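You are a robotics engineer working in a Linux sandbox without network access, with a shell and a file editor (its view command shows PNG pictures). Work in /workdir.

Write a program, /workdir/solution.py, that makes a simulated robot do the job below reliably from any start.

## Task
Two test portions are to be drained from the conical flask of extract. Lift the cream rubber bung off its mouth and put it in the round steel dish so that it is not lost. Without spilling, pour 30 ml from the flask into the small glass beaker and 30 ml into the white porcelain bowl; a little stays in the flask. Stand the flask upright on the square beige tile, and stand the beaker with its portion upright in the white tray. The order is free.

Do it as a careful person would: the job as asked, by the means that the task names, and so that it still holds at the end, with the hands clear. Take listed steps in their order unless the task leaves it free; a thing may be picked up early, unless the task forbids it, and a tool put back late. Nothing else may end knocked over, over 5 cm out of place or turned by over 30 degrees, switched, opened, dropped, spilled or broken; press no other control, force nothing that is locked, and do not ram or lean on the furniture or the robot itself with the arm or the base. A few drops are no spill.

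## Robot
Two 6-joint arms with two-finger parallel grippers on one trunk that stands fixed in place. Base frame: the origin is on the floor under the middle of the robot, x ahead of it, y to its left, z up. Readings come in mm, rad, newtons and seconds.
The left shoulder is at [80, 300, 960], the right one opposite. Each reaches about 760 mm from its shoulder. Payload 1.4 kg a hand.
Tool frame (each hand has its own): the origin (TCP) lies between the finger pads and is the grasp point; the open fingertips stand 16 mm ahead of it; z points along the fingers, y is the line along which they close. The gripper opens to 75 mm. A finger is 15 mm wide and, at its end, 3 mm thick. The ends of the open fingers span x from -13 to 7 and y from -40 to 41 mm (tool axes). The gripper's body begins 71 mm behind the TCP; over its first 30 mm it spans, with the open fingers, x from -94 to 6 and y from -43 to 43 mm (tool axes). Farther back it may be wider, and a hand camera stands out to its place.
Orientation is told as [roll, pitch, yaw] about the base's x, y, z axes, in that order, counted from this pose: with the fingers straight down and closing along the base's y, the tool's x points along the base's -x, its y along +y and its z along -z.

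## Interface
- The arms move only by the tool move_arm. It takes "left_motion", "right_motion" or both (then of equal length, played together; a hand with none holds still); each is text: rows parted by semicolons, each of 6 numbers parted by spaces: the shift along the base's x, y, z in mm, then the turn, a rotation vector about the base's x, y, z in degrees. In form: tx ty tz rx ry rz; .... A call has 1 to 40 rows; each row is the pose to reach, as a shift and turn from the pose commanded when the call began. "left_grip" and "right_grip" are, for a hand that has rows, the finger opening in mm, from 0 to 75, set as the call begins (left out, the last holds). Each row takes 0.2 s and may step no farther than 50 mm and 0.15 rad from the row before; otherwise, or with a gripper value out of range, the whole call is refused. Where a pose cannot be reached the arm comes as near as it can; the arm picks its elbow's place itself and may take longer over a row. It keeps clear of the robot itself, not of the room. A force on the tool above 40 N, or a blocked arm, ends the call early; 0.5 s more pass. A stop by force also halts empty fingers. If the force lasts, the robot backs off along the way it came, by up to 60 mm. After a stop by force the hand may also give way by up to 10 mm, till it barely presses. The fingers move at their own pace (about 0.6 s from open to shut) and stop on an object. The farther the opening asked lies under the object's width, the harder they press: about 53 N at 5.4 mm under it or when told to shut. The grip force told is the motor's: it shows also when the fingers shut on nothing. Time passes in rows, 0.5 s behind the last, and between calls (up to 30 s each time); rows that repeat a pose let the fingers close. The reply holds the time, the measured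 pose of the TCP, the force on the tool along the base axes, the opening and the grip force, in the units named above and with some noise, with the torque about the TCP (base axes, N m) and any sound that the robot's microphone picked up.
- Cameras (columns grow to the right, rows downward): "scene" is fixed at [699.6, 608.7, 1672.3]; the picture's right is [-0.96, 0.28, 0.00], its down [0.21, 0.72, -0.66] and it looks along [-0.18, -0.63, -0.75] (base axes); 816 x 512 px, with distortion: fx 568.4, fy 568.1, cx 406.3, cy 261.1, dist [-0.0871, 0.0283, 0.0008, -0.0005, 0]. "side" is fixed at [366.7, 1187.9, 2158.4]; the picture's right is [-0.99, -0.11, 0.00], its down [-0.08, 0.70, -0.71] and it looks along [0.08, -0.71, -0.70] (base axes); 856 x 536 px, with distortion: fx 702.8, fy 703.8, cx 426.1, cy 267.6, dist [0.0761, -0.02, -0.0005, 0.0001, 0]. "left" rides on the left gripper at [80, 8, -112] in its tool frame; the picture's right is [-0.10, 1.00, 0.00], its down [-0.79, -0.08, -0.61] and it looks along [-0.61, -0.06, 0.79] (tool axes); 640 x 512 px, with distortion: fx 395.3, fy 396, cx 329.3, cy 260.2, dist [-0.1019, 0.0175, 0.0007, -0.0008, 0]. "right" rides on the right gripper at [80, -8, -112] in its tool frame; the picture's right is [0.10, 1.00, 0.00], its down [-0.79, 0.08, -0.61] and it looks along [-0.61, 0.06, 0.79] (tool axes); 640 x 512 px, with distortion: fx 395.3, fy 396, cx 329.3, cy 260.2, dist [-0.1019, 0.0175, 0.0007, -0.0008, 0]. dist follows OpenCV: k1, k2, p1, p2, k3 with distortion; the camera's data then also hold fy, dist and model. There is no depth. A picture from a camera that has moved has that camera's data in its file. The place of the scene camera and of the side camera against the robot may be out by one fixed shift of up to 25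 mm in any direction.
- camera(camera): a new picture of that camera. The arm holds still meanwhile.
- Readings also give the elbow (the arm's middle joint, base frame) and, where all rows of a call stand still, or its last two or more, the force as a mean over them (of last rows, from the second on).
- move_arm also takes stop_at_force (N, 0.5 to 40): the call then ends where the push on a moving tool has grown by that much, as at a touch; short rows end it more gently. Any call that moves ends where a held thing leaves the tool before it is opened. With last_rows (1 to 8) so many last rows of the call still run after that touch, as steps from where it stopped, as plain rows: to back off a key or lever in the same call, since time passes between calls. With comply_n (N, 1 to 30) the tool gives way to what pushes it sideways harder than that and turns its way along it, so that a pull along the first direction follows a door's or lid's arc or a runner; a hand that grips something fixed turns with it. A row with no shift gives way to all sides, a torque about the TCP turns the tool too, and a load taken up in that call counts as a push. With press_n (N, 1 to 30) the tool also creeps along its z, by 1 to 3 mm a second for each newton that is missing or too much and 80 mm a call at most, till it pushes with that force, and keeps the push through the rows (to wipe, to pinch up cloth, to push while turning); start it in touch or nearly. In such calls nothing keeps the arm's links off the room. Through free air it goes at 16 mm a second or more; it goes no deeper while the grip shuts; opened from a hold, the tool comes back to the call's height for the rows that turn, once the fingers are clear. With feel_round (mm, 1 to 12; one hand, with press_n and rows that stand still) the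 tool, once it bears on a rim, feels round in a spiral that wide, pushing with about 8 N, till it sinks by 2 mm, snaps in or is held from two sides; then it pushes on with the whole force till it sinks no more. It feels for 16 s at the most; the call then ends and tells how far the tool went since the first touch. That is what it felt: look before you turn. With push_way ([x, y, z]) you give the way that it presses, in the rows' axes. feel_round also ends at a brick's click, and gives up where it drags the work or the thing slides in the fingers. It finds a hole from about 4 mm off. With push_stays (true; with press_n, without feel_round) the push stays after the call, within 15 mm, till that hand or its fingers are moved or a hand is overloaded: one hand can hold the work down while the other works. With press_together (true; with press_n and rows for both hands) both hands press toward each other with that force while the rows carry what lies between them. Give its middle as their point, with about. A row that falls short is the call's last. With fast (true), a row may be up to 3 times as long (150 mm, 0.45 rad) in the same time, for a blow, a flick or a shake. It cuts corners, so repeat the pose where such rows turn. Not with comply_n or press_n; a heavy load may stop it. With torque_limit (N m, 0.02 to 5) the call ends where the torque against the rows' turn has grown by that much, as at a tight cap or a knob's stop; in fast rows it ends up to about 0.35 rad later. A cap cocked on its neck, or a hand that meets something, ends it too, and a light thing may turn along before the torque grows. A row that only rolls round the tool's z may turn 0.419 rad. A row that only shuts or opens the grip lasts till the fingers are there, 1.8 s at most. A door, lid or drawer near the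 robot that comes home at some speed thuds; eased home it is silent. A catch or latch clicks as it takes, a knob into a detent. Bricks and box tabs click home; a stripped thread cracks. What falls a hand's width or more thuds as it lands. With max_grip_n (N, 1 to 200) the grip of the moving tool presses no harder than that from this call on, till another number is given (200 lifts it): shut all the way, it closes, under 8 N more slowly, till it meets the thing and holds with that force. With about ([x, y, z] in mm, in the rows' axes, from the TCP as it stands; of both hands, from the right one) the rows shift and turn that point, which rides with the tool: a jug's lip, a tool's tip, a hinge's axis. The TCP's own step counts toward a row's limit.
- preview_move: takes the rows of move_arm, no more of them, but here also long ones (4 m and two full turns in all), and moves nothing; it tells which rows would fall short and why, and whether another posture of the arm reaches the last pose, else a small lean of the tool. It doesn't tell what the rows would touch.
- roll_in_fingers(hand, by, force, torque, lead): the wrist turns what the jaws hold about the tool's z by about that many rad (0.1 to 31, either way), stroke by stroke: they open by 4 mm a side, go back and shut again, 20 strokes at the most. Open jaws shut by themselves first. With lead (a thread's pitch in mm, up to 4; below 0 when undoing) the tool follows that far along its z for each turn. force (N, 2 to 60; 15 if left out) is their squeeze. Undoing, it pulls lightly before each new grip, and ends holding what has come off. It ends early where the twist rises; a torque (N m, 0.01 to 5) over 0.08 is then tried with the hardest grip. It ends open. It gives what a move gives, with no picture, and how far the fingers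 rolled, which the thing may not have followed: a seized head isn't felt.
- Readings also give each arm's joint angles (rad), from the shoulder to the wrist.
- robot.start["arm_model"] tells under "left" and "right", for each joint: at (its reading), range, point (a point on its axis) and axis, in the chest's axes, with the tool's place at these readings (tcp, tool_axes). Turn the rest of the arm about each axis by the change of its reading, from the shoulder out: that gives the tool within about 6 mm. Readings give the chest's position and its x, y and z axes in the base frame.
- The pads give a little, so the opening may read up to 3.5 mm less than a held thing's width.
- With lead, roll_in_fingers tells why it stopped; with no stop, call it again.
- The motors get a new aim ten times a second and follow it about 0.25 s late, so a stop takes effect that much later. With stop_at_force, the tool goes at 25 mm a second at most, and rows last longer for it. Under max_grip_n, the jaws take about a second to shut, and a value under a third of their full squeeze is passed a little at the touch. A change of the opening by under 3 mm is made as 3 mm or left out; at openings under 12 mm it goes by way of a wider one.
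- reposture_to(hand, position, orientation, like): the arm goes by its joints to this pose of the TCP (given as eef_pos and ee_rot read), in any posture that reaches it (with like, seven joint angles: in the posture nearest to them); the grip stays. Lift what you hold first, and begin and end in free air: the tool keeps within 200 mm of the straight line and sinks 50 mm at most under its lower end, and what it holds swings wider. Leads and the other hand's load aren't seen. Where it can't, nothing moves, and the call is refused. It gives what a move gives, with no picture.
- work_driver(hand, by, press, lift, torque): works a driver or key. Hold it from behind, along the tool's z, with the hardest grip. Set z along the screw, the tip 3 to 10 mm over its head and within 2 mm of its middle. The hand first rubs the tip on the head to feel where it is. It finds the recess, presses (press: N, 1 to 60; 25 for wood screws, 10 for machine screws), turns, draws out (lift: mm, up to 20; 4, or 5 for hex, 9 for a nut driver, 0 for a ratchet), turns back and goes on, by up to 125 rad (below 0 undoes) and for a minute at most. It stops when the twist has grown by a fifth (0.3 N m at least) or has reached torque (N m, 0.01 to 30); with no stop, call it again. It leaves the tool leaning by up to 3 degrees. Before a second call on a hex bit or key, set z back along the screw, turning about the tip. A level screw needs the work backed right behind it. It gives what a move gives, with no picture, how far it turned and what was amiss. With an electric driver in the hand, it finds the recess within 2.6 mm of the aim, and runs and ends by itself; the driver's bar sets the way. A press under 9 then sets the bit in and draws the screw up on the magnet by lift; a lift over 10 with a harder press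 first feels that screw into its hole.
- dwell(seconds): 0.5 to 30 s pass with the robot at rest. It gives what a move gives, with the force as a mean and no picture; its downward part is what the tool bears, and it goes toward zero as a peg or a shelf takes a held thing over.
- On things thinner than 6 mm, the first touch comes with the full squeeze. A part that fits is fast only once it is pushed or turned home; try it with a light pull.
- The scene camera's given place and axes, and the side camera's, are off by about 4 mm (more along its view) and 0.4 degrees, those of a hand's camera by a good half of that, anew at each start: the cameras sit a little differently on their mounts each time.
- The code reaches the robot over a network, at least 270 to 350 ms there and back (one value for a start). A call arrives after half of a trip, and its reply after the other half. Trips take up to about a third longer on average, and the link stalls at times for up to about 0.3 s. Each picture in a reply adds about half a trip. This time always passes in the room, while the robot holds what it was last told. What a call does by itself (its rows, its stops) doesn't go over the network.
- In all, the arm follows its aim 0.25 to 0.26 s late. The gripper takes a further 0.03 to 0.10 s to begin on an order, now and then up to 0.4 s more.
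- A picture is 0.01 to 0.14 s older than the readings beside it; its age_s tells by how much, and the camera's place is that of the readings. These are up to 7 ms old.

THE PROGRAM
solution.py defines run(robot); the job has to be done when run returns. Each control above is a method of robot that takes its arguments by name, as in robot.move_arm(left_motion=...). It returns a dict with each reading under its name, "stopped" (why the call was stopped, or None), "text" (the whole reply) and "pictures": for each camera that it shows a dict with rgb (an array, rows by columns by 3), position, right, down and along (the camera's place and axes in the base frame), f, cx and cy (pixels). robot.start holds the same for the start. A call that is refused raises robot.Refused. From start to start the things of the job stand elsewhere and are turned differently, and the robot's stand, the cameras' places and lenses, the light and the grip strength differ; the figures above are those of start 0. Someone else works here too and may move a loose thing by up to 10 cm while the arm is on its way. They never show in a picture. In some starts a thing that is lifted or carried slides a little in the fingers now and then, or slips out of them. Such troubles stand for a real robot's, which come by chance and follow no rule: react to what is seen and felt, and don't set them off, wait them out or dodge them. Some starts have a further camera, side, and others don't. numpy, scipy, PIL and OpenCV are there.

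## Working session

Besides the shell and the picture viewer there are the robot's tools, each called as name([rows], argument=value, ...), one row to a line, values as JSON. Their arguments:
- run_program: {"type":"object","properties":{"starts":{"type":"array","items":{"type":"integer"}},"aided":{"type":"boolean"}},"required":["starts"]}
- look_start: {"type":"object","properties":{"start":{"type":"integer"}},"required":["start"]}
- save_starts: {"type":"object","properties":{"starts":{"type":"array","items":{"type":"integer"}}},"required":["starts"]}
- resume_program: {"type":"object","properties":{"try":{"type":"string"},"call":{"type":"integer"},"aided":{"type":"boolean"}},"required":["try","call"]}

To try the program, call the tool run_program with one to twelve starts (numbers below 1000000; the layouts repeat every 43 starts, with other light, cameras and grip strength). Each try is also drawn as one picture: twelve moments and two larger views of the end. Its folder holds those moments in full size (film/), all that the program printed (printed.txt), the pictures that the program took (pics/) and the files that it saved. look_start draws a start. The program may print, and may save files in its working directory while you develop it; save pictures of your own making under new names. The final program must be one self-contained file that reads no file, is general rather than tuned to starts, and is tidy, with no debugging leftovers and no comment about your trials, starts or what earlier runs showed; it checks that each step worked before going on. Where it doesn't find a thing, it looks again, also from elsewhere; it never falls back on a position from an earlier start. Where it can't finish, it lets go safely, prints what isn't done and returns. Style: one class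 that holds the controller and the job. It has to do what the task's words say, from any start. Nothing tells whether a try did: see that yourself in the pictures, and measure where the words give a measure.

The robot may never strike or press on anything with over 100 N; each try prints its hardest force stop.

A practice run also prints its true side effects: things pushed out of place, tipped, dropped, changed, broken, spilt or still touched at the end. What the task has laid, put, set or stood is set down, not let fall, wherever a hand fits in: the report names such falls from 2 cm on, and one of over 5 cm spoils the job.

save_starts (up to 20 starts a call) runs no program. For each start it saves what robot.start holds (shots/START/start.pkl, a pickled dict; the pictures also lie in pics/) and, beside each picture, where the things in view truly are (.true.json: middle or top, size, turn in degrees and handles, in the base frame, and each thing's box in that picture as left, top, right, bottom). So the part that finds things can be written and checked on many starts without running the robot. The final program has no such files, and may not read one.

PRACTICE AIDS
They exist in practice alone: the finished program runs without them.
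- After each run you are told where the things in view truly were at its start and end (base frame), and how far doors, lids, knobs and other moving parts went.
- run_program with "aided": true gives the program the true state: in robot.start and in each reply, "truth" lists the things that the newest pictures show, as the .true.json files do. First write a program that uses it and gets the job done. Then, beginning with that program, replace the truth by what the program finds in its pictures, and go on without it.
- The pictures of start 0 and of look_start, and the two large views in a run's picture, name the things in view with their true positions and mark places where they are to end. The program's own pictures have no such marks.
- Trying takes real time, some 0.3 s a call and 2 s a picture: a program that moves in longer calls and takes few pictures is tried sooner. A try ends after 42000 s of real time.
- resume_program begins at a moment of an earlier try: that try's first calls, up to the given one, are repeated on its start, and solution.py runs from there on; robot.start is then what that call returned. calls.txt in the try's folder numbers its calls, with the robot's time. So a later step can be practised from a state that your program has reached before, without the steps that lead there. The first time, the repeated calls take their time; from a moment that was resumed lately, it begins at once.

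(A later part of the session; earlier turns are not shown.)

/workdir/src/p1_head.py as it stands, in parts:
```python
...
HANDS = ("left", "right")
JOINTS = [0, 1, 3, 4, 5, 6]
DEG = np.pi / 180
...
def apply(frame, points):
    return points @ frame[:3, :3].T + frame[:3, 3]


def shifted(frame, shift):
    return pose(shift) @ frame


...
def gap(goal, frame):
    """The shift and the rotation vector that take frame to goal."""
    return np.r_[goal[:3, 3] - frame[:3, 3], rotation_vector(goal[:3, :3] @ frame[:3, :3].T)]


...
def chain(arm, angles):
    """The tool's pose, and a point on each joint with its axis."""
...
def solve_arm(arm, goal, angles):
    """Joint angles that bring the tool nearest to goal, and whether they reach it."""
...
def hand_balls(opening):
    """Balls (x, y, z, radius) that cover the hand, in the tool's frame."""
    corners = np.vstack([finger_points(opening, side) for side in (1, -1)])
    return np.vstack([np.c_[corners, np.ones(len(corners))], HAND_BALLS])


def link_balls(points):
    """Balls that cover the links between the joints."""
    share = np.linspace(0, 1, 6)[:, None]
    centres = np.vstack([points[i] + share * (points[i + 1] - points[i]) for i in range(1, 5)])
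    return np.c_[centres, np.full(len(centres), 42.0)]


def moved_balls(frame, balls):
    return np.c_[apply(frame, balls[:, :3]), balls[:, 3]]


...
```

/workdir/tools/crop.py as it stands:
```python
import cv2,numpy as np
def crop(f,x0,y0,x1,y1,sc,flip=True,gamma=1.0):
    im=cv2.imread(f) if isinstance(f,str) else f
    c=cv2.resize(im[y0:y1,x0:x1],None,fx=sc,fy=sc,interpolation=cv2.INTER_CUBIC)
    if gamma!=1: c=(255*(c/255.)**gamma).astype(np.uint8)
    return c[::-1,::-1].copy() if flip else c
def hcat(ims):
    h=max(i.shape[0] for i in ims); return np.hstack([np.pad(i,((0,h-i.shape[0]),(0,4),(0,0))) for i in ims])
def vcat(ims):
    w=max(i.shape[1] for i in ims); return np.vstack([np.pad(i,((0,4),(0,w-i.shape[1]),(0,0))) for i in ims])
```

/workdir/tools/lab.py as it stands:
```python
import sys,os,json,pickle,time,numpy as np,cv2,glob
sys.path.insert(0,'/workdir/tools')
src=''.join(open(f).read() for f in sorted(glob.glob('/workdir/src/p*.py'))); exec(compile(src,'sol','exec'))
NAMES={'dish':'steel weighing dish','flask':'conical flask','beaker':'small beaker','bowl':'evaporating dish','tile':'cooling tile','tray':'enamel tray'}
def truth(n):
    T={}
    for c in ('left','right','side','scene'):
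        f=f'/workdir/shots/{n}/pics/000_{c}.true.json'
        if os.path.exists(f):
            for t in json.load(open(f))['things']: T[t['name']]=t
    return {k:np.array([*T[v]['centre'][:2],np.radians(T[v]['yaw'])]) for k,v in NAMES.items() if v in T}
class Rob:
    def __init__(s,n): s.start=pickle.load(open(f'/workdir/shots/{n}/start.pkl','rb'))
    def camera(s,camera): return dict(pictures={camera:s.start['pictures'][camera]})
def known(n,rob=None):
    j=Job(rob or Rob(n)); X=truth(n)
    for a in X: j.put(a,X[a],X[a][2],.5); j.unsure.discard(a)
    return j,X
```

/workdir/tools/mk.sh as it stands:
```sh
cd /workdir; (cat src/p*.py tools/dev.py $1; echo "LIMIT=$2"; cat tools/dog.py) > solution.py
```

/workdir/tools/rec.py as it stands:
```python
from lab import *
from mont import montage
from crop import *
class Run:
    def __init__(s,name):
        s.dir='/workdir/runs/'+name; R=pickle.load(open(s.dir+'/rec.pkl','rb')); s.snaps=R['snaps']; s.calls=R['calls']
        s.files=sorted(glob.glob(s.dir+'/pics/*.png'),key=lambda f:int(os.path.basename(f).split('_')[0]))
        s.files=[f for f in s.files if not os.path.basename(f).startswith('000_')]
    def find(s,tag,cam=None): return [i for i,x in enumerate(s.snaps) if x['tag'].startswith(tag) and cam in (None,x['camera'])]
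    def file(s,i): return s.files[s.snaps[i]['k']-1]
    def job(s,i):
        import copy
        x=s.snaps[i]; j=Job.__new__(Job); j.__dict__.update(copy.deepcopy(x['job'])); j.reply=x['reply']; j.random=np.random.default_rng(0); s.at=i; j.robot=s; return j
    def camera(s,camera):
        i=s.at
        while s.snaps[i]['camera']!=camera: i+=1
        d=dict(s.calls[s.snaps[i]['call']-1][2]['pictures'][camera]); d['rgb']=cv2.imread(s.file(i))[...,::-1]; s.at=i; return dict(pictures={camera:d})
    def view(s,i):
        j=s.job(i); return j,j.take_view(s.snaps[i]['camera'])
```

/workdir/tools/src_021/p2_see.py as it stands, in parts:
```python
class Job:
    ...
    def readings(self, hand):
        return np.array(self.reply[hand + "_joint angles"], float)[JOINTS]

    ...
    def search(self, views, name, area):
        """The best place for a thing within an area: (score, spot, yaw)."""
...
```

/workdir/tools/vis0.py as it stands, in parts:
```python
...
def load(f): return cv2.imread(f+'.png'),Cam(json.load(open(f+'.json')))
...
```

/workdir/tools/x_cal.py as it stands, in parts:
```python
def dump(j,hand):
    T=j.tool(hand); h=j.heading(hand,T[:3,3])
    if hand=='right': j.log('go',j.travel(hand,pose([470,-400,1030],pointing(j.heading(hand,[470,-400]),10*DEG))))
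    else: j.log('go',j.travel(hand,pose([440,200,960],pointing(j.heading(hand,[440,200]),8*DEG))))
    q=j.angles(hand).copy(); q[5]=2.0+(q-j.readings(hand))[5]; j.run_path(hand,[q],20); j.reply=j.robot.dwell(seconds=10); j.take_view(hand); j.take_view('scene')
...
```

View /workdir/view/a.png

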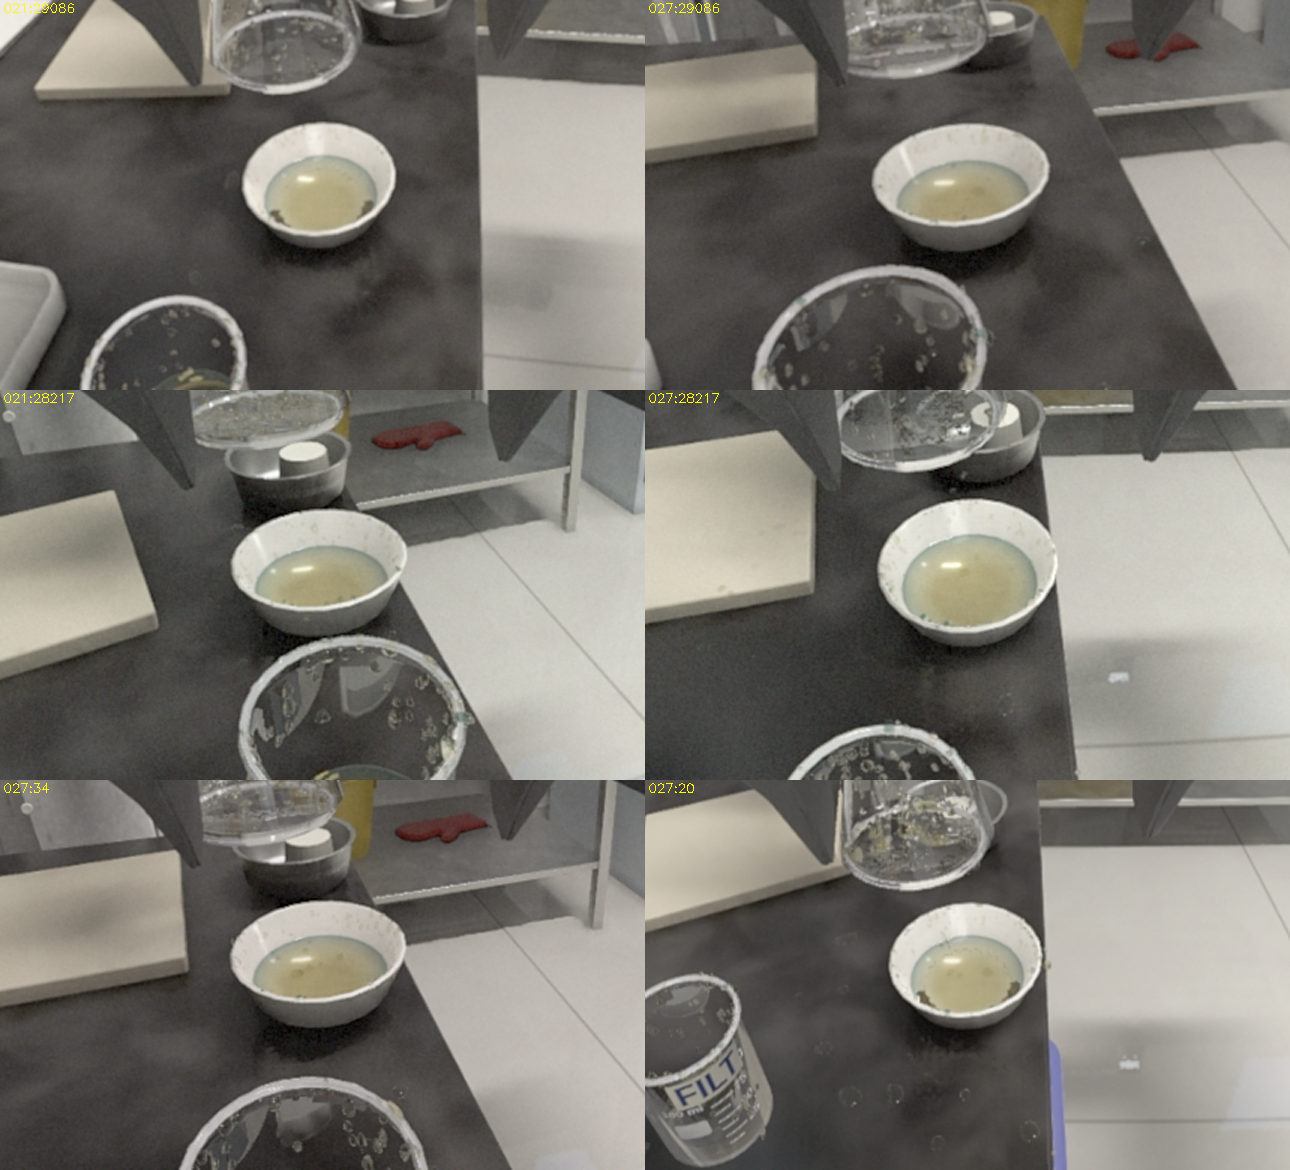

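```bash
cd /workdir; export OMP_NUM_THREADS=1 OPENBLAS_NUM_THREADS=1; cat > tools/h12.py <<'E'
from rec import *
rng=np.random.default_rng(0); P=[]
for d in sorted(glob.glob('/workdir/runs/0*')):
    name=os.path.basename(d)
    if name[:3]<'016' or not os.path.exists(d+'/rec.pkl'): continue
    try: R=Run(name)
    except Exception: continue
    if name=='019_start65':
        for k,c in enumerate(R.calls):
            if 'would meet' in c[2].get('text',''): print(k,[l for l in c[2]['text'].split('\n') if 'meet' in l or 'joint angles' in l or 'eef_pos' in l])
    last=None
    for c in R.calls:
        if 'left_joint angles' not in c[2]: continue
        q=np.array([np.array(c[2][h+'_joint angles'])[JOINTS] for h in HANDS])
        if last is None or np.abs(q-last).max()>.25 or 'would meet' in c[2]['text']: P.append((q,'would meet' in c[2]['text'])); last=q
j,_=known(0); A=j.arms
def balls(h,q):
    T,p,_=chain(A[h],q); return np.vstack([moved_balls(T,hand_balls(75)),link_balls(p)])
out=[]
for q,m in P:
    a,b=balls('left',q[0]),balls('right',q[1]); Dm=cdist(a[:,:3],b[:,:3])-a[:,3:]-b[:,3]; p,r=np.unravel_index(Dm.argmin(),Dm.shape)
    if m: print('meet',Dm.min(),p,r)
    if Dm.min()>130: continue
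    u=b[r,:3]-a[p,:3]; u/=np.linalg.norm(u); T=chain(A['left'],q[0])[0]; path=[]; s=q[0]
    for x in Dm.min()-np.linspace(110,-20,32):
        s,ok=solve_arm(A['left'],shifted(T,u*x),s); ok=ok and (s>A['left'].limits[:,0]+.02).all() and (s<A['left'].limits[:,1]-.02).all()
        if not ok: break
        path.append(s)
    if ok: out.append((np.array(path),q[1],m))
print(len(P),len(out)); out=[o for o in out if o[2]]+[out[i] for i in rng.permutation(len(out))[:300]]
pickle.dump(out,open('/workdir/view/meet.pkl','wb'))
E
cd tools; python h12.py; cd ..; cat > tools/x_meet.py <<'E'
def script(j):
    out=[]; t0=time.time()
    for path,qr,m in pickle.load(open('/workdir/view/meet.pkl','rb')):
        if time.time()-t0>700: break
        k={}
        L=np.vstack([np.linspace(j.readings('left'),path[0],5)[1:],[path[0]]*4,path]); Rr=np.vstack([np.linspace(j.readings('right'),qr,9)[1:],[qr]*32])
        for h,P in zip(HANDS,(L,Rr)):
            a=j.arms[h]; o=chain(a,a.aim)[0]
            k[h+'_motion']=';'.join(' '.join('%.3f'%x for x in gap(chain(a,q)[0],o)/[1,1,1,DEG,DEG,DEG]) for q in P)
        try: t=j.robot.preview_move(**k)['text']
        except Exception as e: t='REFUSED '+str(e)
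        out.append((path,qr,m,t))
    pickle.dump(out,open('meet.pkl','wb')); print(len(out),out[0][3][:900])
E
cat tools/dog.py; bash tools/mk.sh tools/x_meet.py 1000
```

```text
170 ['left_eef_pos: [474.0, 78.1, 987.8]', 'left_joint angles: [0.445, 0.754, 0.0, 0.745, 1.417, 1.23, -0.927]', 'right_eef_pos: [518.2, -74.1, 883.4]', 'right_joint angles: [0.66, 0.522, 0.0, 1.955, -0.175, 1.957, -1.325]', 'right hand out of reach, approached as far as the arm can: row 11 (row 11: the arm would meet the other arm; short by 4.0 mm and 0.017 rad)']
171 ['left_eef_pos: [474.0, 78.1, 987.8]', 'left_joint angles: [0.445, 0.754, 0.0, 0.745, 1.417, 1.23, -0.927]', 'right_eef_pos: [518.2, -74.1, 883.4]', 'right_joint angles: [0.66, 0.522, 0.0, 1.955, -0.175, 1.957, -1.325]', 'right hand out of reach, approached as far as the arm can: row 1 (row 1: the arm would meet the other arm; short by 9.0 mm and 0.035 rad)']
172 ['left_eef_pos: [474.0, 78.1, 987.8]', 'left_joint angles: [0.445, 0.754, 0.0, 0.745, 1.417, 1.23, -0.927]', 'right_eef_pos: [518.2, -74.1, 883.4]', 'right_joint angles: [0.66, 0.522, 0.0, 1.955, -0.175, 1.957, -1.325]', 'right hand out of reach, approached as far as the arm can: row 1 (row 1: the arm would meet the other arm; short by 7.0 mm and 0.017 rad)']
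meet 42.12081411242673 27 66
meet 42.12081411242673 27 66
meet 42.12081411242673 27 66
meet 36.37181446960967 22 40
meet 35.5701809388267 19 40
meet 35.6258595098578 19 40
meet 35.6258595098578 19 40
2112 228
def run(robot):
    import signal,threading,os,sys
    def boom(*a): raise RuntimeError('watchdog')
    try: signal.signal(signal.SIGALRM,boom); signal.alarm(LIMIT)
    except Exception as e: print('no alarm',e)
    t=threading.Timer(LIMIT+60,lambda:os._exit(1)); t.daemon=True; t.start()
    try: main(robot)
    finally: t.cancel()
```

run_program(starts=[0], aided=true)

```text
start 0: the program ran to its end; ended at 83 s after 228 calls; force stops 0; side effects: none; picture: runs/028_start0/film.png
truly, at the start (base frame, mm): rubber bung middle [719.0, -63.0, 939.0], turned -20.0 degrees; steel weighing dish middle [492.0, -269.0, 805.0], turned 89.0 degrees; conical flask middle [720.0, -63.0, 857.0], turned -20.0 degrees; small beaker middle [580.0, 75.0, 824.0], turned -83.0 degrees; evaporating dish middle [509.0, -52.0, 805.0], turned -70.0 degrees; cooling tile middle [693.0, -253.0, 794.0], turned -158.0 degrees; enamel tray middle [714.0, 233.0, 799.0], turned -174.0 degrees; moisture analyser power switch middle [676.0, 390.0, 833.0], turned to -0.0 degrees (shut 0.0, open 24.0); moisture analyser stop key middle [697.0, 395.0, 865.0], slid to -0.0 (shut 0.0, open 3.0); moisture analyser start key middle [720.0, 395.0, 865.0], slid to -0.0 (shut 0.0, open 3.0); weighing left drawer middle [625.0, 327.0, 576.0], slid to 0.0 (shut 0.0, open 360.0)
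truly, at the end (base frame, mm): rubber bung middle [719.0, -63.0, 939.0], turned -20.0 degrees; steel weighing dish middle [492.0, -269.0, 805.0], turned 89.0 degrees; conical flask middle [720.0, -63.0, 857.0], turned -20.0 degrees; small beaker middle [580.0, 75.0, 824.0], turned -83.0 degrees; evaporating dish middle [509.0, -52.0, 805.0], turned -70.0 degrees; cooling tile middle [693.0, -253.0, 794.0], turned -158.0 degrees; enamel tray middle [714.0, 233.0, 799.0], turned -174.0 degrees; moisture analyser power switch middle [676.0, 390.0, 833.0], turned to -0.0 degrees (shut 0.0, open 24.0); moisture analyser stop key middle [697.0, 395.0, 865.0], slid to -0.0 (shut 0.0, open 3.0); moisture analyser start key middle [720.0, 395.0, 865.0], slid to -0.0 (shut 0.0, open 3.0); weighing left drawer middle [625.0, 327.0, 576.0], slid to 0.0 (shut 0.0, open 360.0)
truly, parts that move: moisture analyser power switch turns from 0 (shut) to 24 (open) degrees: -0 at the start, -0 to -0 on the way, -0 at the end; moisture analyser stop key slides from 0 (shut) to 3 (open) mm: -0 at the start, -0 to -0 on the way, -0 at the end; moisture analyser start key slides from 0 (shut) to 3 (open) mm: -0 at the start, -0 to -0 on the way, -0 at the end; weighing left drawer slides from 0 (shut) to 360 (open) mm: 0 at the start, 0 to 0 on the way, 0 at the end
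228 every row is in reach
```

```bash
cd /workdir; python - <<'E'
import pickle,re,collections
M=pickle.load(open('runs/028_start0/meet.pkl','rb'))
print(collections.Counter(re.sub(r'[\d.]+','N',m[3])[:110] for m in M))
for m in [m for m in M if 'meet' in m[3]][:3]: print(m[2],m[3][:700])
print([m[3][:60] for m in M if m[2]])
E
```

```text
Counter({'every row is in reach': 128, 'left hand would fall short: row N, N, N, N, N, N, N, N (row N: the arm would meet the other arm; short by N mm': 21, 'left hand would fall short: row N, N, N, N, N (row N: the arm would meet the other arm; short by N mm and N ra': 19, 'left hand would fall short: row N, N, N, N, N, N (row N: the arm would meet the other arm; short by N mm and N': 13, 'left hand would fall short: row N, N, N, N, N, N, N, N, N (row N: the arm would meet the other arm; short by N': 11, 'left hand would fall short: row N, N, N (row N: the arm would meet the other arm; short by N mm and N rad; ano': 8, 'left hand would fall short: row N, N, N, N, N, N, N (row N: the arm would meet the other arm; short by N mm an': 6, 'left hand would fall short: row N, N, N, N, N, N, N, N, N, N, N, N (row N: the arm would meet the other arm; s': 6, 'left hand would fall short: row N, N, N, N, N, N, N, N, N, N (row N: the arm would meet the other arm; short b': 4, 'left hand would fall short: row N, N, N, N, N, N, N, N, N, N, N (row N: the arm would meet the other arm; shor': 4, 'left hand would fall short: row N, N (row N: the arm would meet the other arm; short by N mm and N rad; anothe': 3, 'left hand would fall short: row N, N, N, N (row N: the arm would meet the other arm; short by N mm and N rad; ': 2, 'left hand would fall short: row N, N, N, N, N, N, N, N, N, N, N, N, N, N (row N: the arm would meet the other ': 1, 'left hand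 would fall short: row N, N, N, N, N, N, N, N, N, N, N, N, N (row N: the arm would meet the other arm': 1, 'left hand would fall short: row N (row N: the arm would meet the other arm; short by N mm and N rad; another p': 1})
False left hand would fall short: row 32, 33, 34, 35, 36, 37, 38, 39, 40 (row 32: the arm would meet the other arm; short by 7.0 mm and 0.0 rad; another posture of the arm reaches the last pose)
False left hand would fall short: row 33, 34, 35, 36, 37, 38, 39, 40 (row 33: the arm would meet the other arm; short by 6.0 mm and 0.0 rad; another posture of the arm reaches the last pose)
False left hand would fall short: row 38, 39, 40 (row 38: the arm would meet the other arm; short by 6.0 mm and 0.0 rad; another posture of the arm reaches the last pose)
[]
```

```bash
cd /workdir; export OMP_NUM_THREADS=1 OPENBLAS_NUM_THREADS=1; cat > tools/h13.py <<'E'
from lab import *
import re
M=pickle.load(open('/workdir/runs/028_start0/meet.pkl','rb')); j,_=known(0); A=j.arms
T,p,_=chain(A['left'],A['left'].zero); print(apply(np.linalg.inv(T),p).round())
def balls(h,q):
    T,p,_=chain(A[h],q); return np.vstack([moved_balls(T,hand_balls(75)),link_balls(p)])
hit=[];free=[]
for path,qr,m,t in M:
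    r=re.search(r'row (\d+): the arm would meet',t); k=int(r.group(1))-9 if r else 32
    if r: hit.append((path[k],qr))
    free+=[(path[i],qr) for i in range(max(k-3,0),k)]
hit+=[(np.array([0.445,0.754,0.745,1.417,1.23,-0.927]),np.array([0.66,0.522,1.955,-0.175,1.957,-1.325])),(np.array([0.271,0.616,1.107,1.312,1.225,-1.201]),np.array([0.817,0.719,1.679,-0.019,1.824,-1.653])),(np.array([0.271,0.616,1.107,1.312,1.225,-1.201]),np.array([0.771,0.686,1.67,0.038,1.651,-1.609]))]
def mine(a,b):
    a,b=balls('left',a),balls('right',b); Dm=cdist(a[:,:3],b[:,:3])-a[:,3:]-b[:,3]; return (int(Dm.min()),*map(int,np.unravel_index(Dm.argmin(),Dm.shape)))
print(sorted(mine(*h) for h in hit[:-3])[::-1]); print([mine(*h) for h in hit[-3:]])
def segs(h,q):
    T,p,_=chain(A[h],q); s=np.linspace(0,1,25)[:,None]; P=list(p[1:])+[T[:3,3]]
    return [a+s*(b-a) for a,b in zip(P,P[1:])]+[apply(T,np.array([[80,0,-112.]]))]
def dist(a,b): return [[cdist(x,y).min() for y in segs('right',b)] for x in segs('left',a)]
H=np.array([dist(*h) for h in hit]); F=np.array([dist(*h) for h in free])
print(F.min(0).round()); print(H[-3:].round())
E
cd tools; python h13.py
```

```text
[[ 338.   -2.  -36.]
 [ 318.   -2.  -77.]
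 [ 198.   -1. -312.]
 [ -44.    0. -240.]
 [ -83.    0. -166.]
 [ -44.   -0. -131.]]
[(34, 27, 66), (30, 27, 66), (26, 40, 66), (26, 27, 66), (26, 27, 66), (26, 23, 40), (26, 21, 40), (26, 21, 40), (21, 40, 66), (21, 27, 66), (21, 27, 66), (21, 21, 40), (17, 40, 66), (17, 40, 66), (17, 21, 40), (17, 21, 40), (13, 40, 66), (13, 40, 66), (13, 40, 66), (13, 24, 66), (13, 24, 66), (13, 24, 66), (13, 24, 66), (13, 23, 40), (13, 23, 40), (13, 22, 66), (13, 22, 40), (9, 40, 66), (9, 40, 66), (9, 40, 66), (9, 24, 66), (9, 24, 66), (9, 24, 66), (9, 22, 66), (9, 22, 66), (9, 22, 66), (9, 22, 66), (9, 22, 66), (9, 22, 41), (9, 21, 41), (9, 21, 40), (9, 19, 66), (9, 19, 66), (9, 19, 66), (9, 19, 66), (9, 19, 66), (9, 18, 40), (9, 18, 40), (5, 40, 66), (5, 40, 66), (5, 24, 66), (5, 22, 66), (5, 22, 66), (5, 19, 40), (1, 40, 7), (0, 40, 66), (0, 40, 66), (0, 40, 66), (0, 40, 66), (0, 40, 66), (0, 32, 2), (0, 32, 1), (0, 27, 2), (0, 27, 2), (0, 23, 40), (0, 23, 40), (0, 23, 40), (0, 22, 66), (0, 22, 40), (0, 18, 40), (-3, 40, 66), (-3, 40, 66), (-3, 40, 66), (-3, 40, 66), (-3, 40, 66), (-3, 40, 66), (-3, 40, 66), (-3, 23, 40), (-3, 22, 66), (-3, 22, 66), (-3, 22, 66), (-3, 22, 66), (-3, 22, 42), (-3, 22, 42), (-3, 21, 40), (-3, 19, 66), (-3, 19, 40), (-3, 19, 40), (-3, 19, 40), (-7, 23, 40), (-7, 19, 42), (-11, 24, 41), (-11, 22, 66), (-11, 19, 66), (-11, 19, 42), (-11, 19, 40), (-11, 19, 40), (-12, 22, 40), (-15, 24, 41), (-15, 22, 40)]
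[(42, 27, 66), (35, 19, 40), (36, 22, 40)]
[[369. 264. 257. 258. 288. 353.]
 [287. 198. 145. 145. 159. 264.]
 [287. 175. 127. 127.  93. 218.]
 [288. 175. 118. 118.  75. 208.]
 [288. 143.  71.  71.  28. 125.]
 [287. 226. 193. 193. 153. 233.]]
[[[427. 336. 327. 327. 363. 474.]
  [406. 291. 262. 262. 309. 388.]
  [424. 277. 223. 223. 264. 333.]
  [423. 241. 183. 183. 223. 306.]
  [423. 216. 136. 136. 143. 247.]
  [505. 306. 241. 241. 265. 374.]]

 [[414. 321. 316. 317. 351. 450.]
  [407. 279. 250. 250. 298. 333.]
  [443. 275. 219. 219. 258. 278.]
  [441. 237. 177. 177. 214. 254.]
  [441. 223. 142. 142. 133. 210.]
  [534. 315. 243. 243. 263. 333.]]

 [[425. 331. 328. 329. 359. 468.]
  [417. 279. 249. 249. 294. 345.]
  [450. 271. 214. 214. 251. 289.]
  [449. 237. 175. 175. 210. 266.]
  [449. 227. 149. 149. 135. 221.]
  [543. 322. 253. 253. 267. 344.]]]
```

```bash
cd /workdir; cat tools/m1.py; cat tools/mock.py; cat tools/ed.py; cat src/p6_work.py
```

```text
from mock import *
for n in map(int,sys.argv[1:]):
    r=Mock(n); t0=time.time(); out=['%2d'%n]
    class J(blind(Job,n)):
        def carry(s,h,name,*a):
            p=s.spot(name); t=time.time(); Job.carry(s,h,name,*a); out.append('%s%s>%s'%(h[0].upper(),name[:2],s.support[name] or (s.spot(name)[:2].round().astype(int).tolist())))
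        def close_in(s,h,name,way,m):
            if name=='flask': out.append(str(way[1]).replace(' ',''))
            return Job.close_in(s,h,name,way,m)
        def arrange(s):
            t=time.time(); Job.arrange(s); out.append('arr%ds'%(time.time()-t))
        def take_position(s,v,k):
            p=Job.take_position(s,v,k)
            if p is None: out.append(v+' NONE'); return p
            e=(s.tool('left')@s.arms['left'].mount)[:3,3]-s.spot(v)-UP*17
            out.append('%s(%d,%d,%d|d%d e%d f%.2f)'%(v[:2],round(p.side/DEG),round((p.heading-p.side-s.heading('right',s.spot(v)))/DEG),p.fall,np.linalg.norm(e),np.degrees(np.arcsin(e[2]/np.linalg.norm(e))),next(s.lookouts(p,s.in_hand('flask')),[9])[0])); return p
    j=J(r)
    import io,contextlib; f=io.StringIO()
    with contextlib.redirect_stdout(f): j.work()
    print(*out,f.getvalue().replace('\n',' '),'sim %d real %d'%(r.t,time.time()-t0),flush=True)
from lab import *
import lab
class Mock:
    def __init__(s,n):
        s.start=pickle.load(open(f'/workdir/shots/{n}/start.pkl','rb')); s.start['truth']=[]
        for c in ('scene','left','right','side'): s.start['truth']+=json.load(open(f'/workdir/shots/{n}/pics/000_{c}.true.json'))['things']
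        s.A={h:make_arm(s.start,h) for h in HANDS}; s.q={h:a.zero.copy() for h,a in s.A.items()}; s.t=0; s.n=0; s.p={h:a.zero.copy() for h,a in s.A.items()}; s.w={h:75. for h in HANDS}; s.job=None; s.calls=0; s.Refused=KeyboardInterrupt
    def rep(s):
        r={k:v for k,v in s.start.items() if k not in('pictures','arm_model')}; r['t']=round(s.t,1); r['stopped']=None
        for h,a in s.A.items():
            q=s.p[h]-(s.job.sag(h,s.p[h],s.job.arms[h].weight) if s.job else 0)
            r[h+'_joint angles']=np.insert(q,2,0).round(3); r[h+'_grip_width']=s.w[h]; r[h+'_eef_pos']=chain(a,q)[0][:3,3]
        return r
    def move_arm(s,**k):
        s.calls+=1; assert s.calls<1500
        for h,a in s.A.items():
            if h+'_motion' in k:
                T=chain(a,s.q[h])[0]; rows=np.array([[float(v) for v in r.split()] for r in k[h+'_motion'].split(';')]); assert len(rows)<=40
                last=T
                for r in rows:
                    G=pose(T[:3,3]+r[:3],rotation(r[3:]*DEG)@T[:3,:3]); g=gap(G,last); last=G
                    assert np.linalg.norm(g[:3])<50 and np.linalg.norm(g[3:])<.15,g
                    s.q[h],ok=solve_arm(a,G,s.q[h]); s.t+=.2; s.p[h]=np.clip(s.p[h],s.q[h]-.9*FRICTION,s.q[h]+.9*FRICTION)
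                    if not ok and np.linalg.norm(gap(G,chain(a,s.q[h])[0])[:3])>3: print('mock: short row',h,round(s.t),s.q[h].round(2))
            if h+'_grip' in k:
                s.w[h]=k[h+'_grip']
                if s.w[h]==0:
                    z=s.job.tool(h)[2,3]-BENCH; s.w[h]=31.5 if z>140 else 52 if np.linalg.norm((s.job.tool(h)[:3,3]-s.job.spot('beaker'))[:2])<20 else np.interp(z,[26,102],[74,37.5])
        s.t+=.9; return s.rep()
    def dwell(s,seconds): s.t+=seconds+.4; return s.rep()
    def camera(s,camera): s.n+=1; s.t+=.5; return dict(stopped=None,pictures={camera:s.start['pictures'][camera]},truth=s.start['truth'])
def blind(cls,n):
    X=truth(n)
    class B(cls):
        def __init__(s,r):
            cls.__init__(s,r); m=getattr(r,"r",r); m.job=s; s._m=None
        def look(s,*h): getattr(s.robot,"r",s.robot).n+=len(h)+2; return [None]
        def presence(s,*a): return .8,2
        def gauge(s,v):
            s.out=max(getattr(s,'out',0),(s.tilt()/DEG-89.5)*5); s.got=getattr(s,'got',{}); s.got[v]=s.out-sum(x for k,x in s.got.items() if k!=v); return s.got[v]-(UNSEEN[v] if s.tilt()>1 else 0)
        def bare(s,*a): return True
        def survey(s):
            for h in HANDS: assert s.travel(h,s.rest_pose(h))
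            for a in X: s.put(a,X[a],X[a][2],.5); s.unsure.discard(a)
    return B
def edit(path,*pairs):
    path='/workdir/'+path; s=open(path).read()
    for a,b in zip(pairs[::2],pairs[1::2]):
        assert s.count(a)==1,(s.count(a),a)
        s=s.replace(a,b)
    open(path,'w').write(s)
def block(path,start,end,text):
    path='/workdir/'+path; s=open(path).read(); a=s.index(start); b=s.index(end,a) if end else len(s); open(path,'w').write(s[:a]+text+s[b:])

    # ------------------------------------------------------------ making room

    def pours_with(self, grip):
        """Whether the right hand, holding the flask so, can do the pours that are due and reach the tile."""
        if not firm(grip):
            return False
        for vessel in self.due:
            plans = islice(self.pour_plans(vessel, grip, 8, 14), 6)
            if not any(next(self.lookouts(plan, grip), None) for plan in plans):
                return False
        return self.plan_stand("right", "flask", grip, self.spots_on("tile", "flask")) is not None

    def hand_for_bung(self, ignore=()):
        """A hand that can take the bung and reach into the dish with it, or None."""
        for hand in ("right", "left"):
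            if self.plan_grasp(hand, "bung", lambda grip: self.plan_stow(hand, grip) is not None, ignore):
                return hand
        return None

    def flask_at_hand(self, suits=None, ignore=()):
        """Whether the bung can be taken, if it is still on, and then the flask by the right hand."""
        return ((not self.capped or self.hand_for_bung(ignore) is not None)
                and self.plan_grasp("right", "flask", suits, ignore) is not None)

    def fits_tray(self, grip):
        return self.plan_stand("left", "beaker", grip, self.spots_on("tray", "beaker")) is not None

    def workable(self):
        return (self.flask_at_hand(self.pours_with)
                and self.plan_grasp("left", "beaker", self.fits_tray, ["flask"]) is not None)

    def bare(self, views, spot, radius):
        """Whether some picture shows nothing but the dark bench round a spot."""
        disc = np.vstack([ring(share * radius, 0, 0, 48)[:, :3] for share in np.linspace(0.1, 1, 16)]) + spot
        for view in views:
            pixels = project(view, apply(np.linalg.inv(self.eye(view)), disc))
            if sample(view.clear, pixels).mean() > 0.97 and sample(view.brightness, pixels).max() < -0.7:
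                return True
        return False

    def free_spots(self, name, views):
        """Bare places on the bench for a thing, the nearest first."""
        (near, _), (right, left) = WORK_AREA
        spots = np.array([[x, y, self.bench()] for x in range(near + 100, 780, 25)
                          for y in range(right + 200, left - 200, 25)])
        radius = BULK[name][0][0]
        for other in set(STANDING) - {name}:
            spots = spots[footprint_distance(other, self.where(other), spots) > radius + 25]
        distances = np.linalg.norm(spots - self.spot(name), axis=1)
        spots = spots[distances > 35][np.argsort(distances[distances > 35])]
        return [spot for spot in spots if self.bare(views, spot, radius + 10)]

    def holds_if(self, name, spot, test):
        """The outcome of a test, were a thing standing at spot."""
        anchor = self.anchor[name]
        self.anchor[name] = shifted(anchor, spot - self.spot(name))
        outcome = test()
        self.anchor[name] = anchor
        return outcome

    def shift_thing(self, name, test):
        """Move a thing to the nearest bare place where the test holds, with either hand; whether that was tried."""
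        hands = sorted(HANDS, key=lambda hand: np.linalg.norm(self.spot(name) - self.arms[hand].points[0]))
        hands = ([hand for hand in hands if self.plan_grasp(hand, name, firm)]
                 or [hand for hand in hands if self.plan_grasp(hand, name, least=4)][:1])
        for spot in self.free_spots(name, self.look(*HANDS)) if hands else ():
            if not all(self.holds_if(name, spot + shift, test) for shift in ([0, 0, 0], [8, 8, 0], [-8, -8, 0])):
                continue
            for hand in hands:
                def suits(grip):
                    return self.plan_stand(hand, name, grip, [spot]) is not None

                if self.plan_grasp(hand, name, suits, least=4):
                    self.carry(hand, name, lambda: self.stand(hand, None, [spot]), suits)
                    self.withdraw(hand)
                    return True
        return False

    def free_flask(self, suits, least):
        """Move the beaker if it keeps both hands from a grip on the flask that suits; whether that was tried."""
        def free(ignore=()):
            return any(self.plan_grasp(hand, "flask", suits, ignore, least) for hand in HANDS)

        return not free() and free(["beaker"]) and self.shift_thing("beaker", free)

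    def arrange(self):
        """Move the flask into the right hand's reach and the beaker out of its way, as far as needed."""
        for _ in range(6):
            if self.workable():
                return
            for hand in HANDS:
                self.withdraw(hand)
            if self.flask_at_hand(None, ["beaker"]) and self.shift_thing("beaker", self.workable):
                continue
            if self.free_flask(firm, 7) or self.free_flask(None, 7) or self.free_flask(None, 4):
                continue
            if not (self.shift_thing("flask", self.workable) or self.shift_thing("flask", self.flask_at_hand)):
                return

    # ------------------------------------------------------------ the job

    def placed(self, name):
        """Whether a thing was last seen standing where it belongs, with all its foot."""
        goal = GOALS[name]
        if self.support[name] != goal or self.holder(name) or name in self.unsure:
            return False
        return name == "bung" or footprint_distance(goal, self.where(goal), self.spot(name)) < 4 - BULK[name][0][0]

    def undone(self):
        """What is still to do, in words."""
        return ([f"the {name} is not in its place on the {GOALS[name]}" for name in GOALS if not self.placed(name)]
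                + [f"the {vessel} holds {amount:.0f} ml" for vessel, amount in self.portions.items()
                   if abs(amount - PORTION) > 4])

    def unstop(self):
        for _ in range(4):
            if self.capped and not self.hand_for_bung():
                self.arrange()
            hand = self.hand_for_bung() or "right"
            self.carry(hand, "bung", lambda: self.stow_bung(hand))
            if self.placed("bung"):
                del self.anchor["bung"]
                return

    def share_out(self):
        for _ in range(4):
            if self.capped or self.support["bung"] == "flask":
                return
            if self.due:
                self.arrange()
            self.carry("right", "flask", self.drain, self.pours_with)
            if self.placed("flask") and not self.due:
                return

    def serve(self):
        for _ in range(4):
            self.carry("left", "beaker", lambda: self.stand("left", "tray"), self.fits_tray)
            if self.placed("beaker"):
                return

    def clear_hands(self):
        for hand in HANDS:
            if self.arms[hand].held:
                self.attempt(lambda: self.set_down(hand))
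            if not self.arms[hand].held:
                self.withdraw(hand)

    def work(self):
        """Do the job, step by step; a step that can't be done is told and left."""
        for step in (self.survey, self.unstop, self.share_out, self.serve, self.clear_hands):
            stuck = step != self.survey and (self.unsure - {"bung"} or any(arm.held for arm in self.arms.values()))
            try:
                if step == self.clear_hands or not stuck:
                    step()
            except (RuntimeError, self.robot.Refused) as trouble:
                print(f"given up: {trouble}")
        amounts = " and ".join(f"{amount:.0f} ml in the {vessel}" for vessel, amount in self.portions.items())
        print("not done: " + "; ".join(self.undone()) if self.undone() else f"done, with {amounts}")
```

```bash
cd /workdir; cat src/p4_job.py; grep -n "brightness\|yellowness" src/*.py
```

```text
    # ------------------------------------------------------------ picking and placing

    def spot(self, name):
        """The middle of a thing's foot; None stands for the bench."""
        if name is None:
            return UP * self.bench()
        if name == "bung" and self.capped:
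            return self.spot("flask") + UP * FLASK_HEIGHT
        return self.where(name)[:3, 3]

    def stands_on(self, name):
        return "flask" if name == "bung" and self.capped else self.support[name]

    def seed(self, hand, point):
        """Joint angles from which to solve for a pose near a point."""
        return np.array([self.heading(hand, point), 0.9, 1.6, -0.3, np.pi / 2, 0.0])

    def clear_path(self, hand, goals, margin, ignore=(), carried=None, slack=SLACK):
        """Whether an arm reaches a row of poses and keeps a margin to all else, the other arm aside."""
        path = self.solve_all(hand, goals, self.seed(hand, goals[0][:3, 3]), slack)
        return path is not None and self.room(hand, path, ("arm", *ignore), carried) >= margin

    def inspect(self, hand, name):
        """Look at a thing from close by, if the hand can get there."""
        top = self.spot(name) + UP * BULK[name][-1][1]
        point = top - UP * 0.6 * (top[2] - self.bench())
        for distance, elevation in ((280, 38), (330, 30), (330, 48), (400, 30), (480, 25)):
            if self.travel(hand, self.vantage(hand, point, distance, elevation * DEG), margin=30):
                break
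        return self.look(hand)

    def stays(self, name, *hands, least=GONE):
        """Look; whether a thing is seen to stand where it did."""
        before, views = self.spot(name), self.look(*hands)
        return name is None or (self.presence(views, name)[0] > least and np.linalg.norm(self.spot(name) - before) < 12)

    def look_again(self, name):
        """Take both arms out of the way, and look all over the bench for a thing that has been moved."""
        for hand in HANDS:
            self.withdraw(hand)
        views = self.look(*HANDS)
        if self.find(views, name, WORK_AREA, max(self.presence(views, name)[0] + 0.15, SEEN.get(name, 0.45))):
            self.fuse(views, [name])

    def locate(self, hand, name):
        """Look for a thing that has left the hand, on whatever it may have come to stand; gives views of it."""
        places = {None: around(self.spot(name), 260)}
        for support in ("dish", "flask", "tile") if name == "bung" else ("tile", "tray"):
            places[support] = around(self.spot(support), 18 if support == "flask" else 1.7 * BULK[support][0][0])
        self.unsure.add(name)
        views = self.inspect(hand, name)
        for _ in range(2):
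            leads = []
            for support, area in places.items():
                self.support[name] = support
                leads.append((*self.search(views, name, area), support))
            for score, spot, _, support in sorted(leads, key=lambda lead: -lead[0]):
                if score < 0.75 * SEEN[name]:
                    break
                self.support[name] = support
                self.put(name, spot, 0, 5)
                views = self.inspect(hand, name)
                if self.find(views, name, around(spot, 15), SEEN[name]):
                    self.fuse(views, [name])
                    return views
            self.withdraw(hand)
            views = self.look(*HANDS)
        self.support[name] = None
        raise RuntimeError(f"the {name} is not to be seen standing anywhere")

    @staticmethod
    def grip_of(hold):
        """The pose that a thing has in the tool's frame when it is taken with this hold."""
        height, short, dip = hold
        return np.linalg.inv(backed(pose(UP * height, pointing(0, dip * DEG)), short))

    @staticmethod
    def standoff(goal):
        return shifted(backed(goal, 62), UP * 12)

    @staticmethod
    def lifted(goal):
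        return shifted(backed(goal, 8), UP * 40)

    def grasp_pose(self, name, heading, hold):
        return pose(self.spot(name), UP * heading) @ np.linalg.inv(self.grip_of(hold))

    def plan_grasp(self, hand, name, suits=None, ignore=(), least=7):
        """A way (heading, hold) for a hand to take a thing, or None; suits tells which grips will do."""
        ignore = [name, *ignore] + ["flask"] * (self.stands_on(name) == "flask")
        verdicts = {}
        for margin in sorted({14, 7, least}, reverse=True):
            turns = (0, -15, 15, -30, 30, -45, 45, -60, 60) if margin >= 7 else (0, -5, 5, -10, 10, -20, 20, -30, 30)
            for turn in turns:
                for hold in GRASPS[name].holds:
                    heading = self.heading(hand, self.spot(name)) + turn * DEG
                    goal = self.grasp_pose(name, heading, hold)
                    stops = [backed(goal, 7 - margin), backed(goal, 30), self.standoff(goal), self.lifted(goal)]
                    if verdicts.get(hold, True) and self.clear_path(hand, stops, margin, ignore):
                        verdicts[hold] = suits is None or suits(self.grip_of(hold))
                        if verdicts[hold]:
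                            return heading, hold
        return None

    def close_in(self, hand, name, way, mark):
        """Ease the open fingers round a thing from its standoff, as long as the mark stays in place."""
        for distance in (20, 0, None):
            if not self.stays(mark, hand):
                return False
            goals = [backed(self.grasp_pose(name, *way), short) for short in range(4)]
            goal = next((goal for goal in goals if self.solve(hand, goal) is not None), goals[0])
            if distance is not None and not self.straight(hand, backed(goal, distance)):
                return False
        return self.settle(hand, goal) < 5

    def reach_for(self, hand, name, suits):
        """Bring the open fingers round a thing, following it if it is moved meanwhile."""
        mark = "flask" if self.stands_on(name) == "flask" else name
        for _ in range(4):
            if self.presence(self.inspect(hand, name), mark)[0] > GONE:
                way = self.plan_grasp(hand, name, suits, least=2)
                if way is None:
                    return False
                if self.travel(hand, self.standoff(self.grasp_pose(name, *way))):
                    if self.close_in(hand, name, way, mark):
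                        return True
                    self.straight(hand, self.standoff(self.tool(hand)))
            self.look_again(mark)
        return False

    def nearer(self, hand):
        """A pose for the held thing a little nearer to the arm than it stood, or None if there is no room."""
        arm = self.arms[hand]
        for distance in (35, 25, 15):
            frame = arm.origin[1] @ pose([-distance, 0, 0])
            goal = frame @ np.linalg.inv(arm.grip)
            if (self.clear_path(hand, [goal], 6, ["bench"])
                    and self.clear_path(hand, [self.standoff(goal)], 6, (), (None, None))):
                return frame
        return None

    def pick(self, hand, name, suits=None):
        """Take a thing and lift it a little; suits tells which grips will do for what follows.

        What only the fingertips reach stays just clear of the bench, to be set down nearer by.
        """
        arm, grasp = self.arms[hand], GRASPS[name]
        if self.opening(hand) < 70:
            self.grip(hand, 75)
        if not self.reach_for(hand, name, suits):
            return False
        width = self.grip(hand, 0, grasp.force)
        tool, spot, support = self.tool(hand), self.spot(name), self.stands_on(name)
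        grip = np.linalg.inv(tool) @ pose(spot, UP * np.arctan2(tool[1, 2], tool[0, 2]))
        grip[1, 3] -= apply(grip, UP * np.linalg.inv(grip)[2, 3])[1]
        if not well_gripped(name, grip, width, support == "flask"):
            self.let_go(hand)
            raise InterruptedError(f"the fingers missed the {name}")
        arm.held, arm.grip, arm.origin = name, grip, (support, tool @ grip)
        self.capped = self.capped and name != "bung"
        self.restart(name, grip, [1.5, 0.4, 1.5, 1e-3, 0.02, 0.01])
        self.follow(hand, [self.angles(hand)] * 4, weight=0.8 * grasp.weight, rest=0)
        nearer = None if support or firm(grip) else self.nearer(hand)
        raised = self.lifted(tool) if nearer is None else shifted(backed(tool, 5), UP * 18)
        if not self.straight(hand, raised, speed=6, weight=grasp.weight):
            self.straight(hand, tool, speed=3, weight=0.0)
            self.release(hand, support)
            self.let_go(hand)
            raise InterruptedError(f"the {name} did not come up freely")
        if nearer is not None:
            arm.origin = None, nearer
            raise InterruptedError(f"only the fingertips reach the {name}")
        self.look(hand)
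        self.check_hold(hand)
        return True

    def check_hold(self, hand):
        """Break off the step if the held thing no longer sits in the fingers as it was taken."""
        arm = self.arms[hand]
        if slippage(arm.grip, self.in_hand(arm.held)) > 1:
            raise InterruptedError(f"the {arm.held} slid in the fingers")

    def let_go(self, hand):
        """Open the fingers and draw them away from what they held; shut on nothing, they draw away first."""
        shut = self.opening(hand) < SHUT
        if not shut:
            self.grip(hand, 75)
        self.straight(hand, self.standoff(self.tool(hand)))
        if shut:
            self.grip(hand, 75)

    def plan_stand(self, hand, name, grip, spots, ignore=()):
        """A pose on one of the spots in which a thing with this grip can be stood, or None."""
        for margin in (14, 7):
            for spot in spots:
                for turn in (0, -15, 15, -30, 30, -45, 45):
                    frame = pose(spot, UP * (self.heading(hand, spot) + turn * DEG))
                    goal = frame @ np.linalg.inv(grip)
                    empty = [backed(goal, -4), self.standoff(goal)]
                    if (self.clear_path(hand, empty, margin, [name, *ignore], (None, None))
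                            and self.clear_path(hand, [self.lifted(goal)], margin, ignore, (name, grip))):
                        return frame
        return None

    def spots_on(self, support, name):
        """Places for a thing well inside the tile or the tray, the middle first."""
        frame = self.where(support)
        slack = np.array(HALF_SIDES[support]) - BULK[name][0][0] - (14 if support == "tile" else 28)
        grid = [np.array([a, b]) * slack for a in (0, -0.5, 0.5, -1, 1) for b in (0, -0.5, 0.5, -1, 1)]
        return [apply(frame, np.r_[offset, FLOORS[support]]) for offset in sorted(grid, key=np.linalg.norm)]

    def lower(self, hand, support, frame):
        """Ease the held thing down into a pose on a support and let go of it there, unless that moves."""
        name, base = self.arms[hand].held, self.spot(support)

        def goal(height):
            return shifted(frame, self.spot(support) - base + UP * height) @ np.linalg.inv(self.in_hand(name))

        if not self.stays(support, *HANDS):
            return False
        self.straight(hand, goal(9), speed=6)
        if self.stays(support, hand):
            self.settle(hand, goal(5), within=2)
            self.straight(hand, goal(-3), speed=1.5, weight=0.0)
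            if self.spot(name)[2] - frame[2, 3] < 12:
                self.release(hand, support)
                self.let_go(hand)
                return True
        self.straight(hand, self.lifted(self.tool(hand)), speed=6, weight=0.85 * GRASPS[name].weight)
        return False

    def stand(self, hand, support, spots=None):
        """Stand the held thing upright on the tile or the tray, or else on one of some spots of the bench."""
        name = self.arms[hand].held
        for _ in range(4):
            places = self.spots_on(support, name) if spots is None else spots
            frame = self.plan_stand(hand, name, self.in_hand(name), places)
            if frame is None:
                return False
            arrived = self.travel(hand, self.lifted(frame @ np.linalg.inv(self.in_hand(name))))
            if arrived and self.lower(hand, support, frame):
                return True
            if support:
                self.look_again(support)
        return False

    def set_down(self, hand):
        """Put whatever a hand holds back where it was taken from, or else where it belongs."""
        arm = self.arms[hand]
        if arm.held == "bung":
            return self.stow_bung(hand)
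        support, frame = arm.origin
        if np.linalg.norm(self.spot(arm.held) - frame[:3, 3]) < 60 and self.lower(hand, support, frame):
            return True
        return (self.stand(hand, support, [frame[:3, 3]]) or self.stand(hand, GOALS[arm.held])
                or self.stand(hand, None, self.free_spots(arm.held, self.look(*HANDS))))

    def over_dish(self, grip, axes, height):
        """The tool's pose that has the bung's lowest point at a height over the middle of the dish."""
        balls = moved_balls(pose(turn=axes) @ grip, thing_balls("bung"))
        ahead = 4 * rotation(UP * np.arctan2(axes[1, 2], axes[0, 2]))[:, 0]
        return pose(self.spot("dish") + ahead + UP * (height - (balls[:, 2] - balls[:, 3]).min()), axes)

    def plan_stow(self, hand, grip):
        """Tool axes with which a hand can reach into the dish with the bung, or None."""
        for turn in (0, -20, 20, -40, 40):
            for dip in (46, 54, 62, 72):
                axes = pointing(self.heading(hand, self.spot("dish")) + turn * DEG, dip * DEG)
                goals = [self.over_dish(grip, axes, height) for height in (12, 65)]
                if self.clear_path(hand, goals, 9, ["dish"], (None, None)):
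                    return axes
        return None

    def stow_bung(self, hand):
        """Set the held bung down in the dish."""
        grip = self.in_hand("bung")
        for _ in range(4):
            axes = self.plan_stow(hand, grip)
            arrived = axes is not None and self.travel(hand, self.over_dish(grip, axes, 65))
            if not (arrived and self.stays("dish", *HANDS)):
                self.look_again("dish")
                continue
            self.straight(hand, self.over_dish(grip, axes, 26))
            self.look(hand)
            self.settle(hand, self.over_dish(grip, axes, 16))
            self.straight(hand, self.over_dish(grip, axes, 5), speed=2, weight=0.0)
            above = shifted(self.tool(hand), UP * 65)
            self.release(hand, "dish")
            self.grip(hand, 48)
            self.straight(hand, above)
            self.grip(hand, 75)
            return True
        return False

    @staticmethod
    def attempt(step):
        """Do a step as far as it goes; a thing that slips ends it."""
        try:
            step()
        except InterruptedError as trouble:
            print(f"{trouble}; taking it anew")

    def carry(self, hand, name, deliver, suits=None):
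        """Try to pick a thing up and deliver it. Either way the hand ends empty and the thing is seen to stand."""
        arm = self.arms[hand]
        self.withdraw(HANDS[hand == "left"])
        self.attempt(lambda: self.pick(hand, name, suits) and deliver())
        if arm.held:
            self.attempt(lambda: self.set_down(hand))
        if arm.held:
            raise RuntimeError(f"found no way to set the {name} down")
        if self.opening(hand) < 70:
            self.let_go(hand)
        self.check_stand(hand, "flask" if name == "bung" and self.capped else name)

    def shows_bung(self, views):
        """Whether the pictures bear out the flask with the bung on it as well as without."""
        shares = {}
        for capped in (not self.capped, self.capped):
            self.capped = capped
            shares[capped] = self.presence(views, "flask")[0]
        return shares[True] > shares[False] - 0.04

    def check_stand(self, hand, name):
        """Make sure where a thing stands after it was handled. The flask may have lost its bung meanwhile."""
        stoppered = name == "flask" and self.capped
        views = [] if name in self.unsure else self.inspect(hand, name)
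        if not views or self.presence(views, name)[0] < SEEN[name] - 0.12:
            self.capped = self.capped and not stoppered
            views = self.locate(hand, name)
        if stoppered:
            self.capped = self.shows_bung(views)
            if not self.capped:
                self.put("bung", self.spot(name), 0, 5)
                self.locate(hand, "bung")
src/p1_head.py:409:def tints(brightness, yellowness):
src/p1_head.py:411:    bright, yellow = (brightness + 0.75) / 0.25, (yellowness - 0.075) / 0.03
src/p1_head.py:413:            np.minimum((-0.5 - brightness) / 0.25, (yellowness - 0.05) / 0.06), (yellowness - 0.03) / 0.05,
src/p1_head.py:414:            np.minimum.reduce([(brightness + 1.4) / 0.25, (-0.2 - brightness) / 0.2, -yellow]),
src/p1_head.py:415:            (-0.9 - brightness) / 0.3, np.minimum((brightness + 1.3) / 0.3, 2 - yellow)]
src/p1_head.py:531:    yellow = np.sort(sample(view.yellowness, wall_pixels(view, "beaker", frame, np.linspace(-40, 40, 21) * DEG)))
src/p1_head.py:547:    yellow = sample(view.yellowness, pixels)
src/p1_head.py:548:    blue = sample(view.brightness, pixels) - yellow
src/p2_see.py:139:        yellowness = (red + green) / 2 - blue
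src/p2_see.py:141:        self.cast.setdefault(camera, np.median(yellowness[lit]) if lit.any() else 0.0)
src/p2_see.py:142:        view.yellowness = yellowness - self.cast[camera]
src/p2_see.py:143:        view.brightness = green - np.percentile(green, 97)
src/p2_see.py:144:        view.tints = tints(view.brightness, view.yellowness)
src/p6_work.py:38:            if sample(view.clear, pixels).mean() > 0.97 and sample(view.brightness, pixels).max() < -0.7:
```

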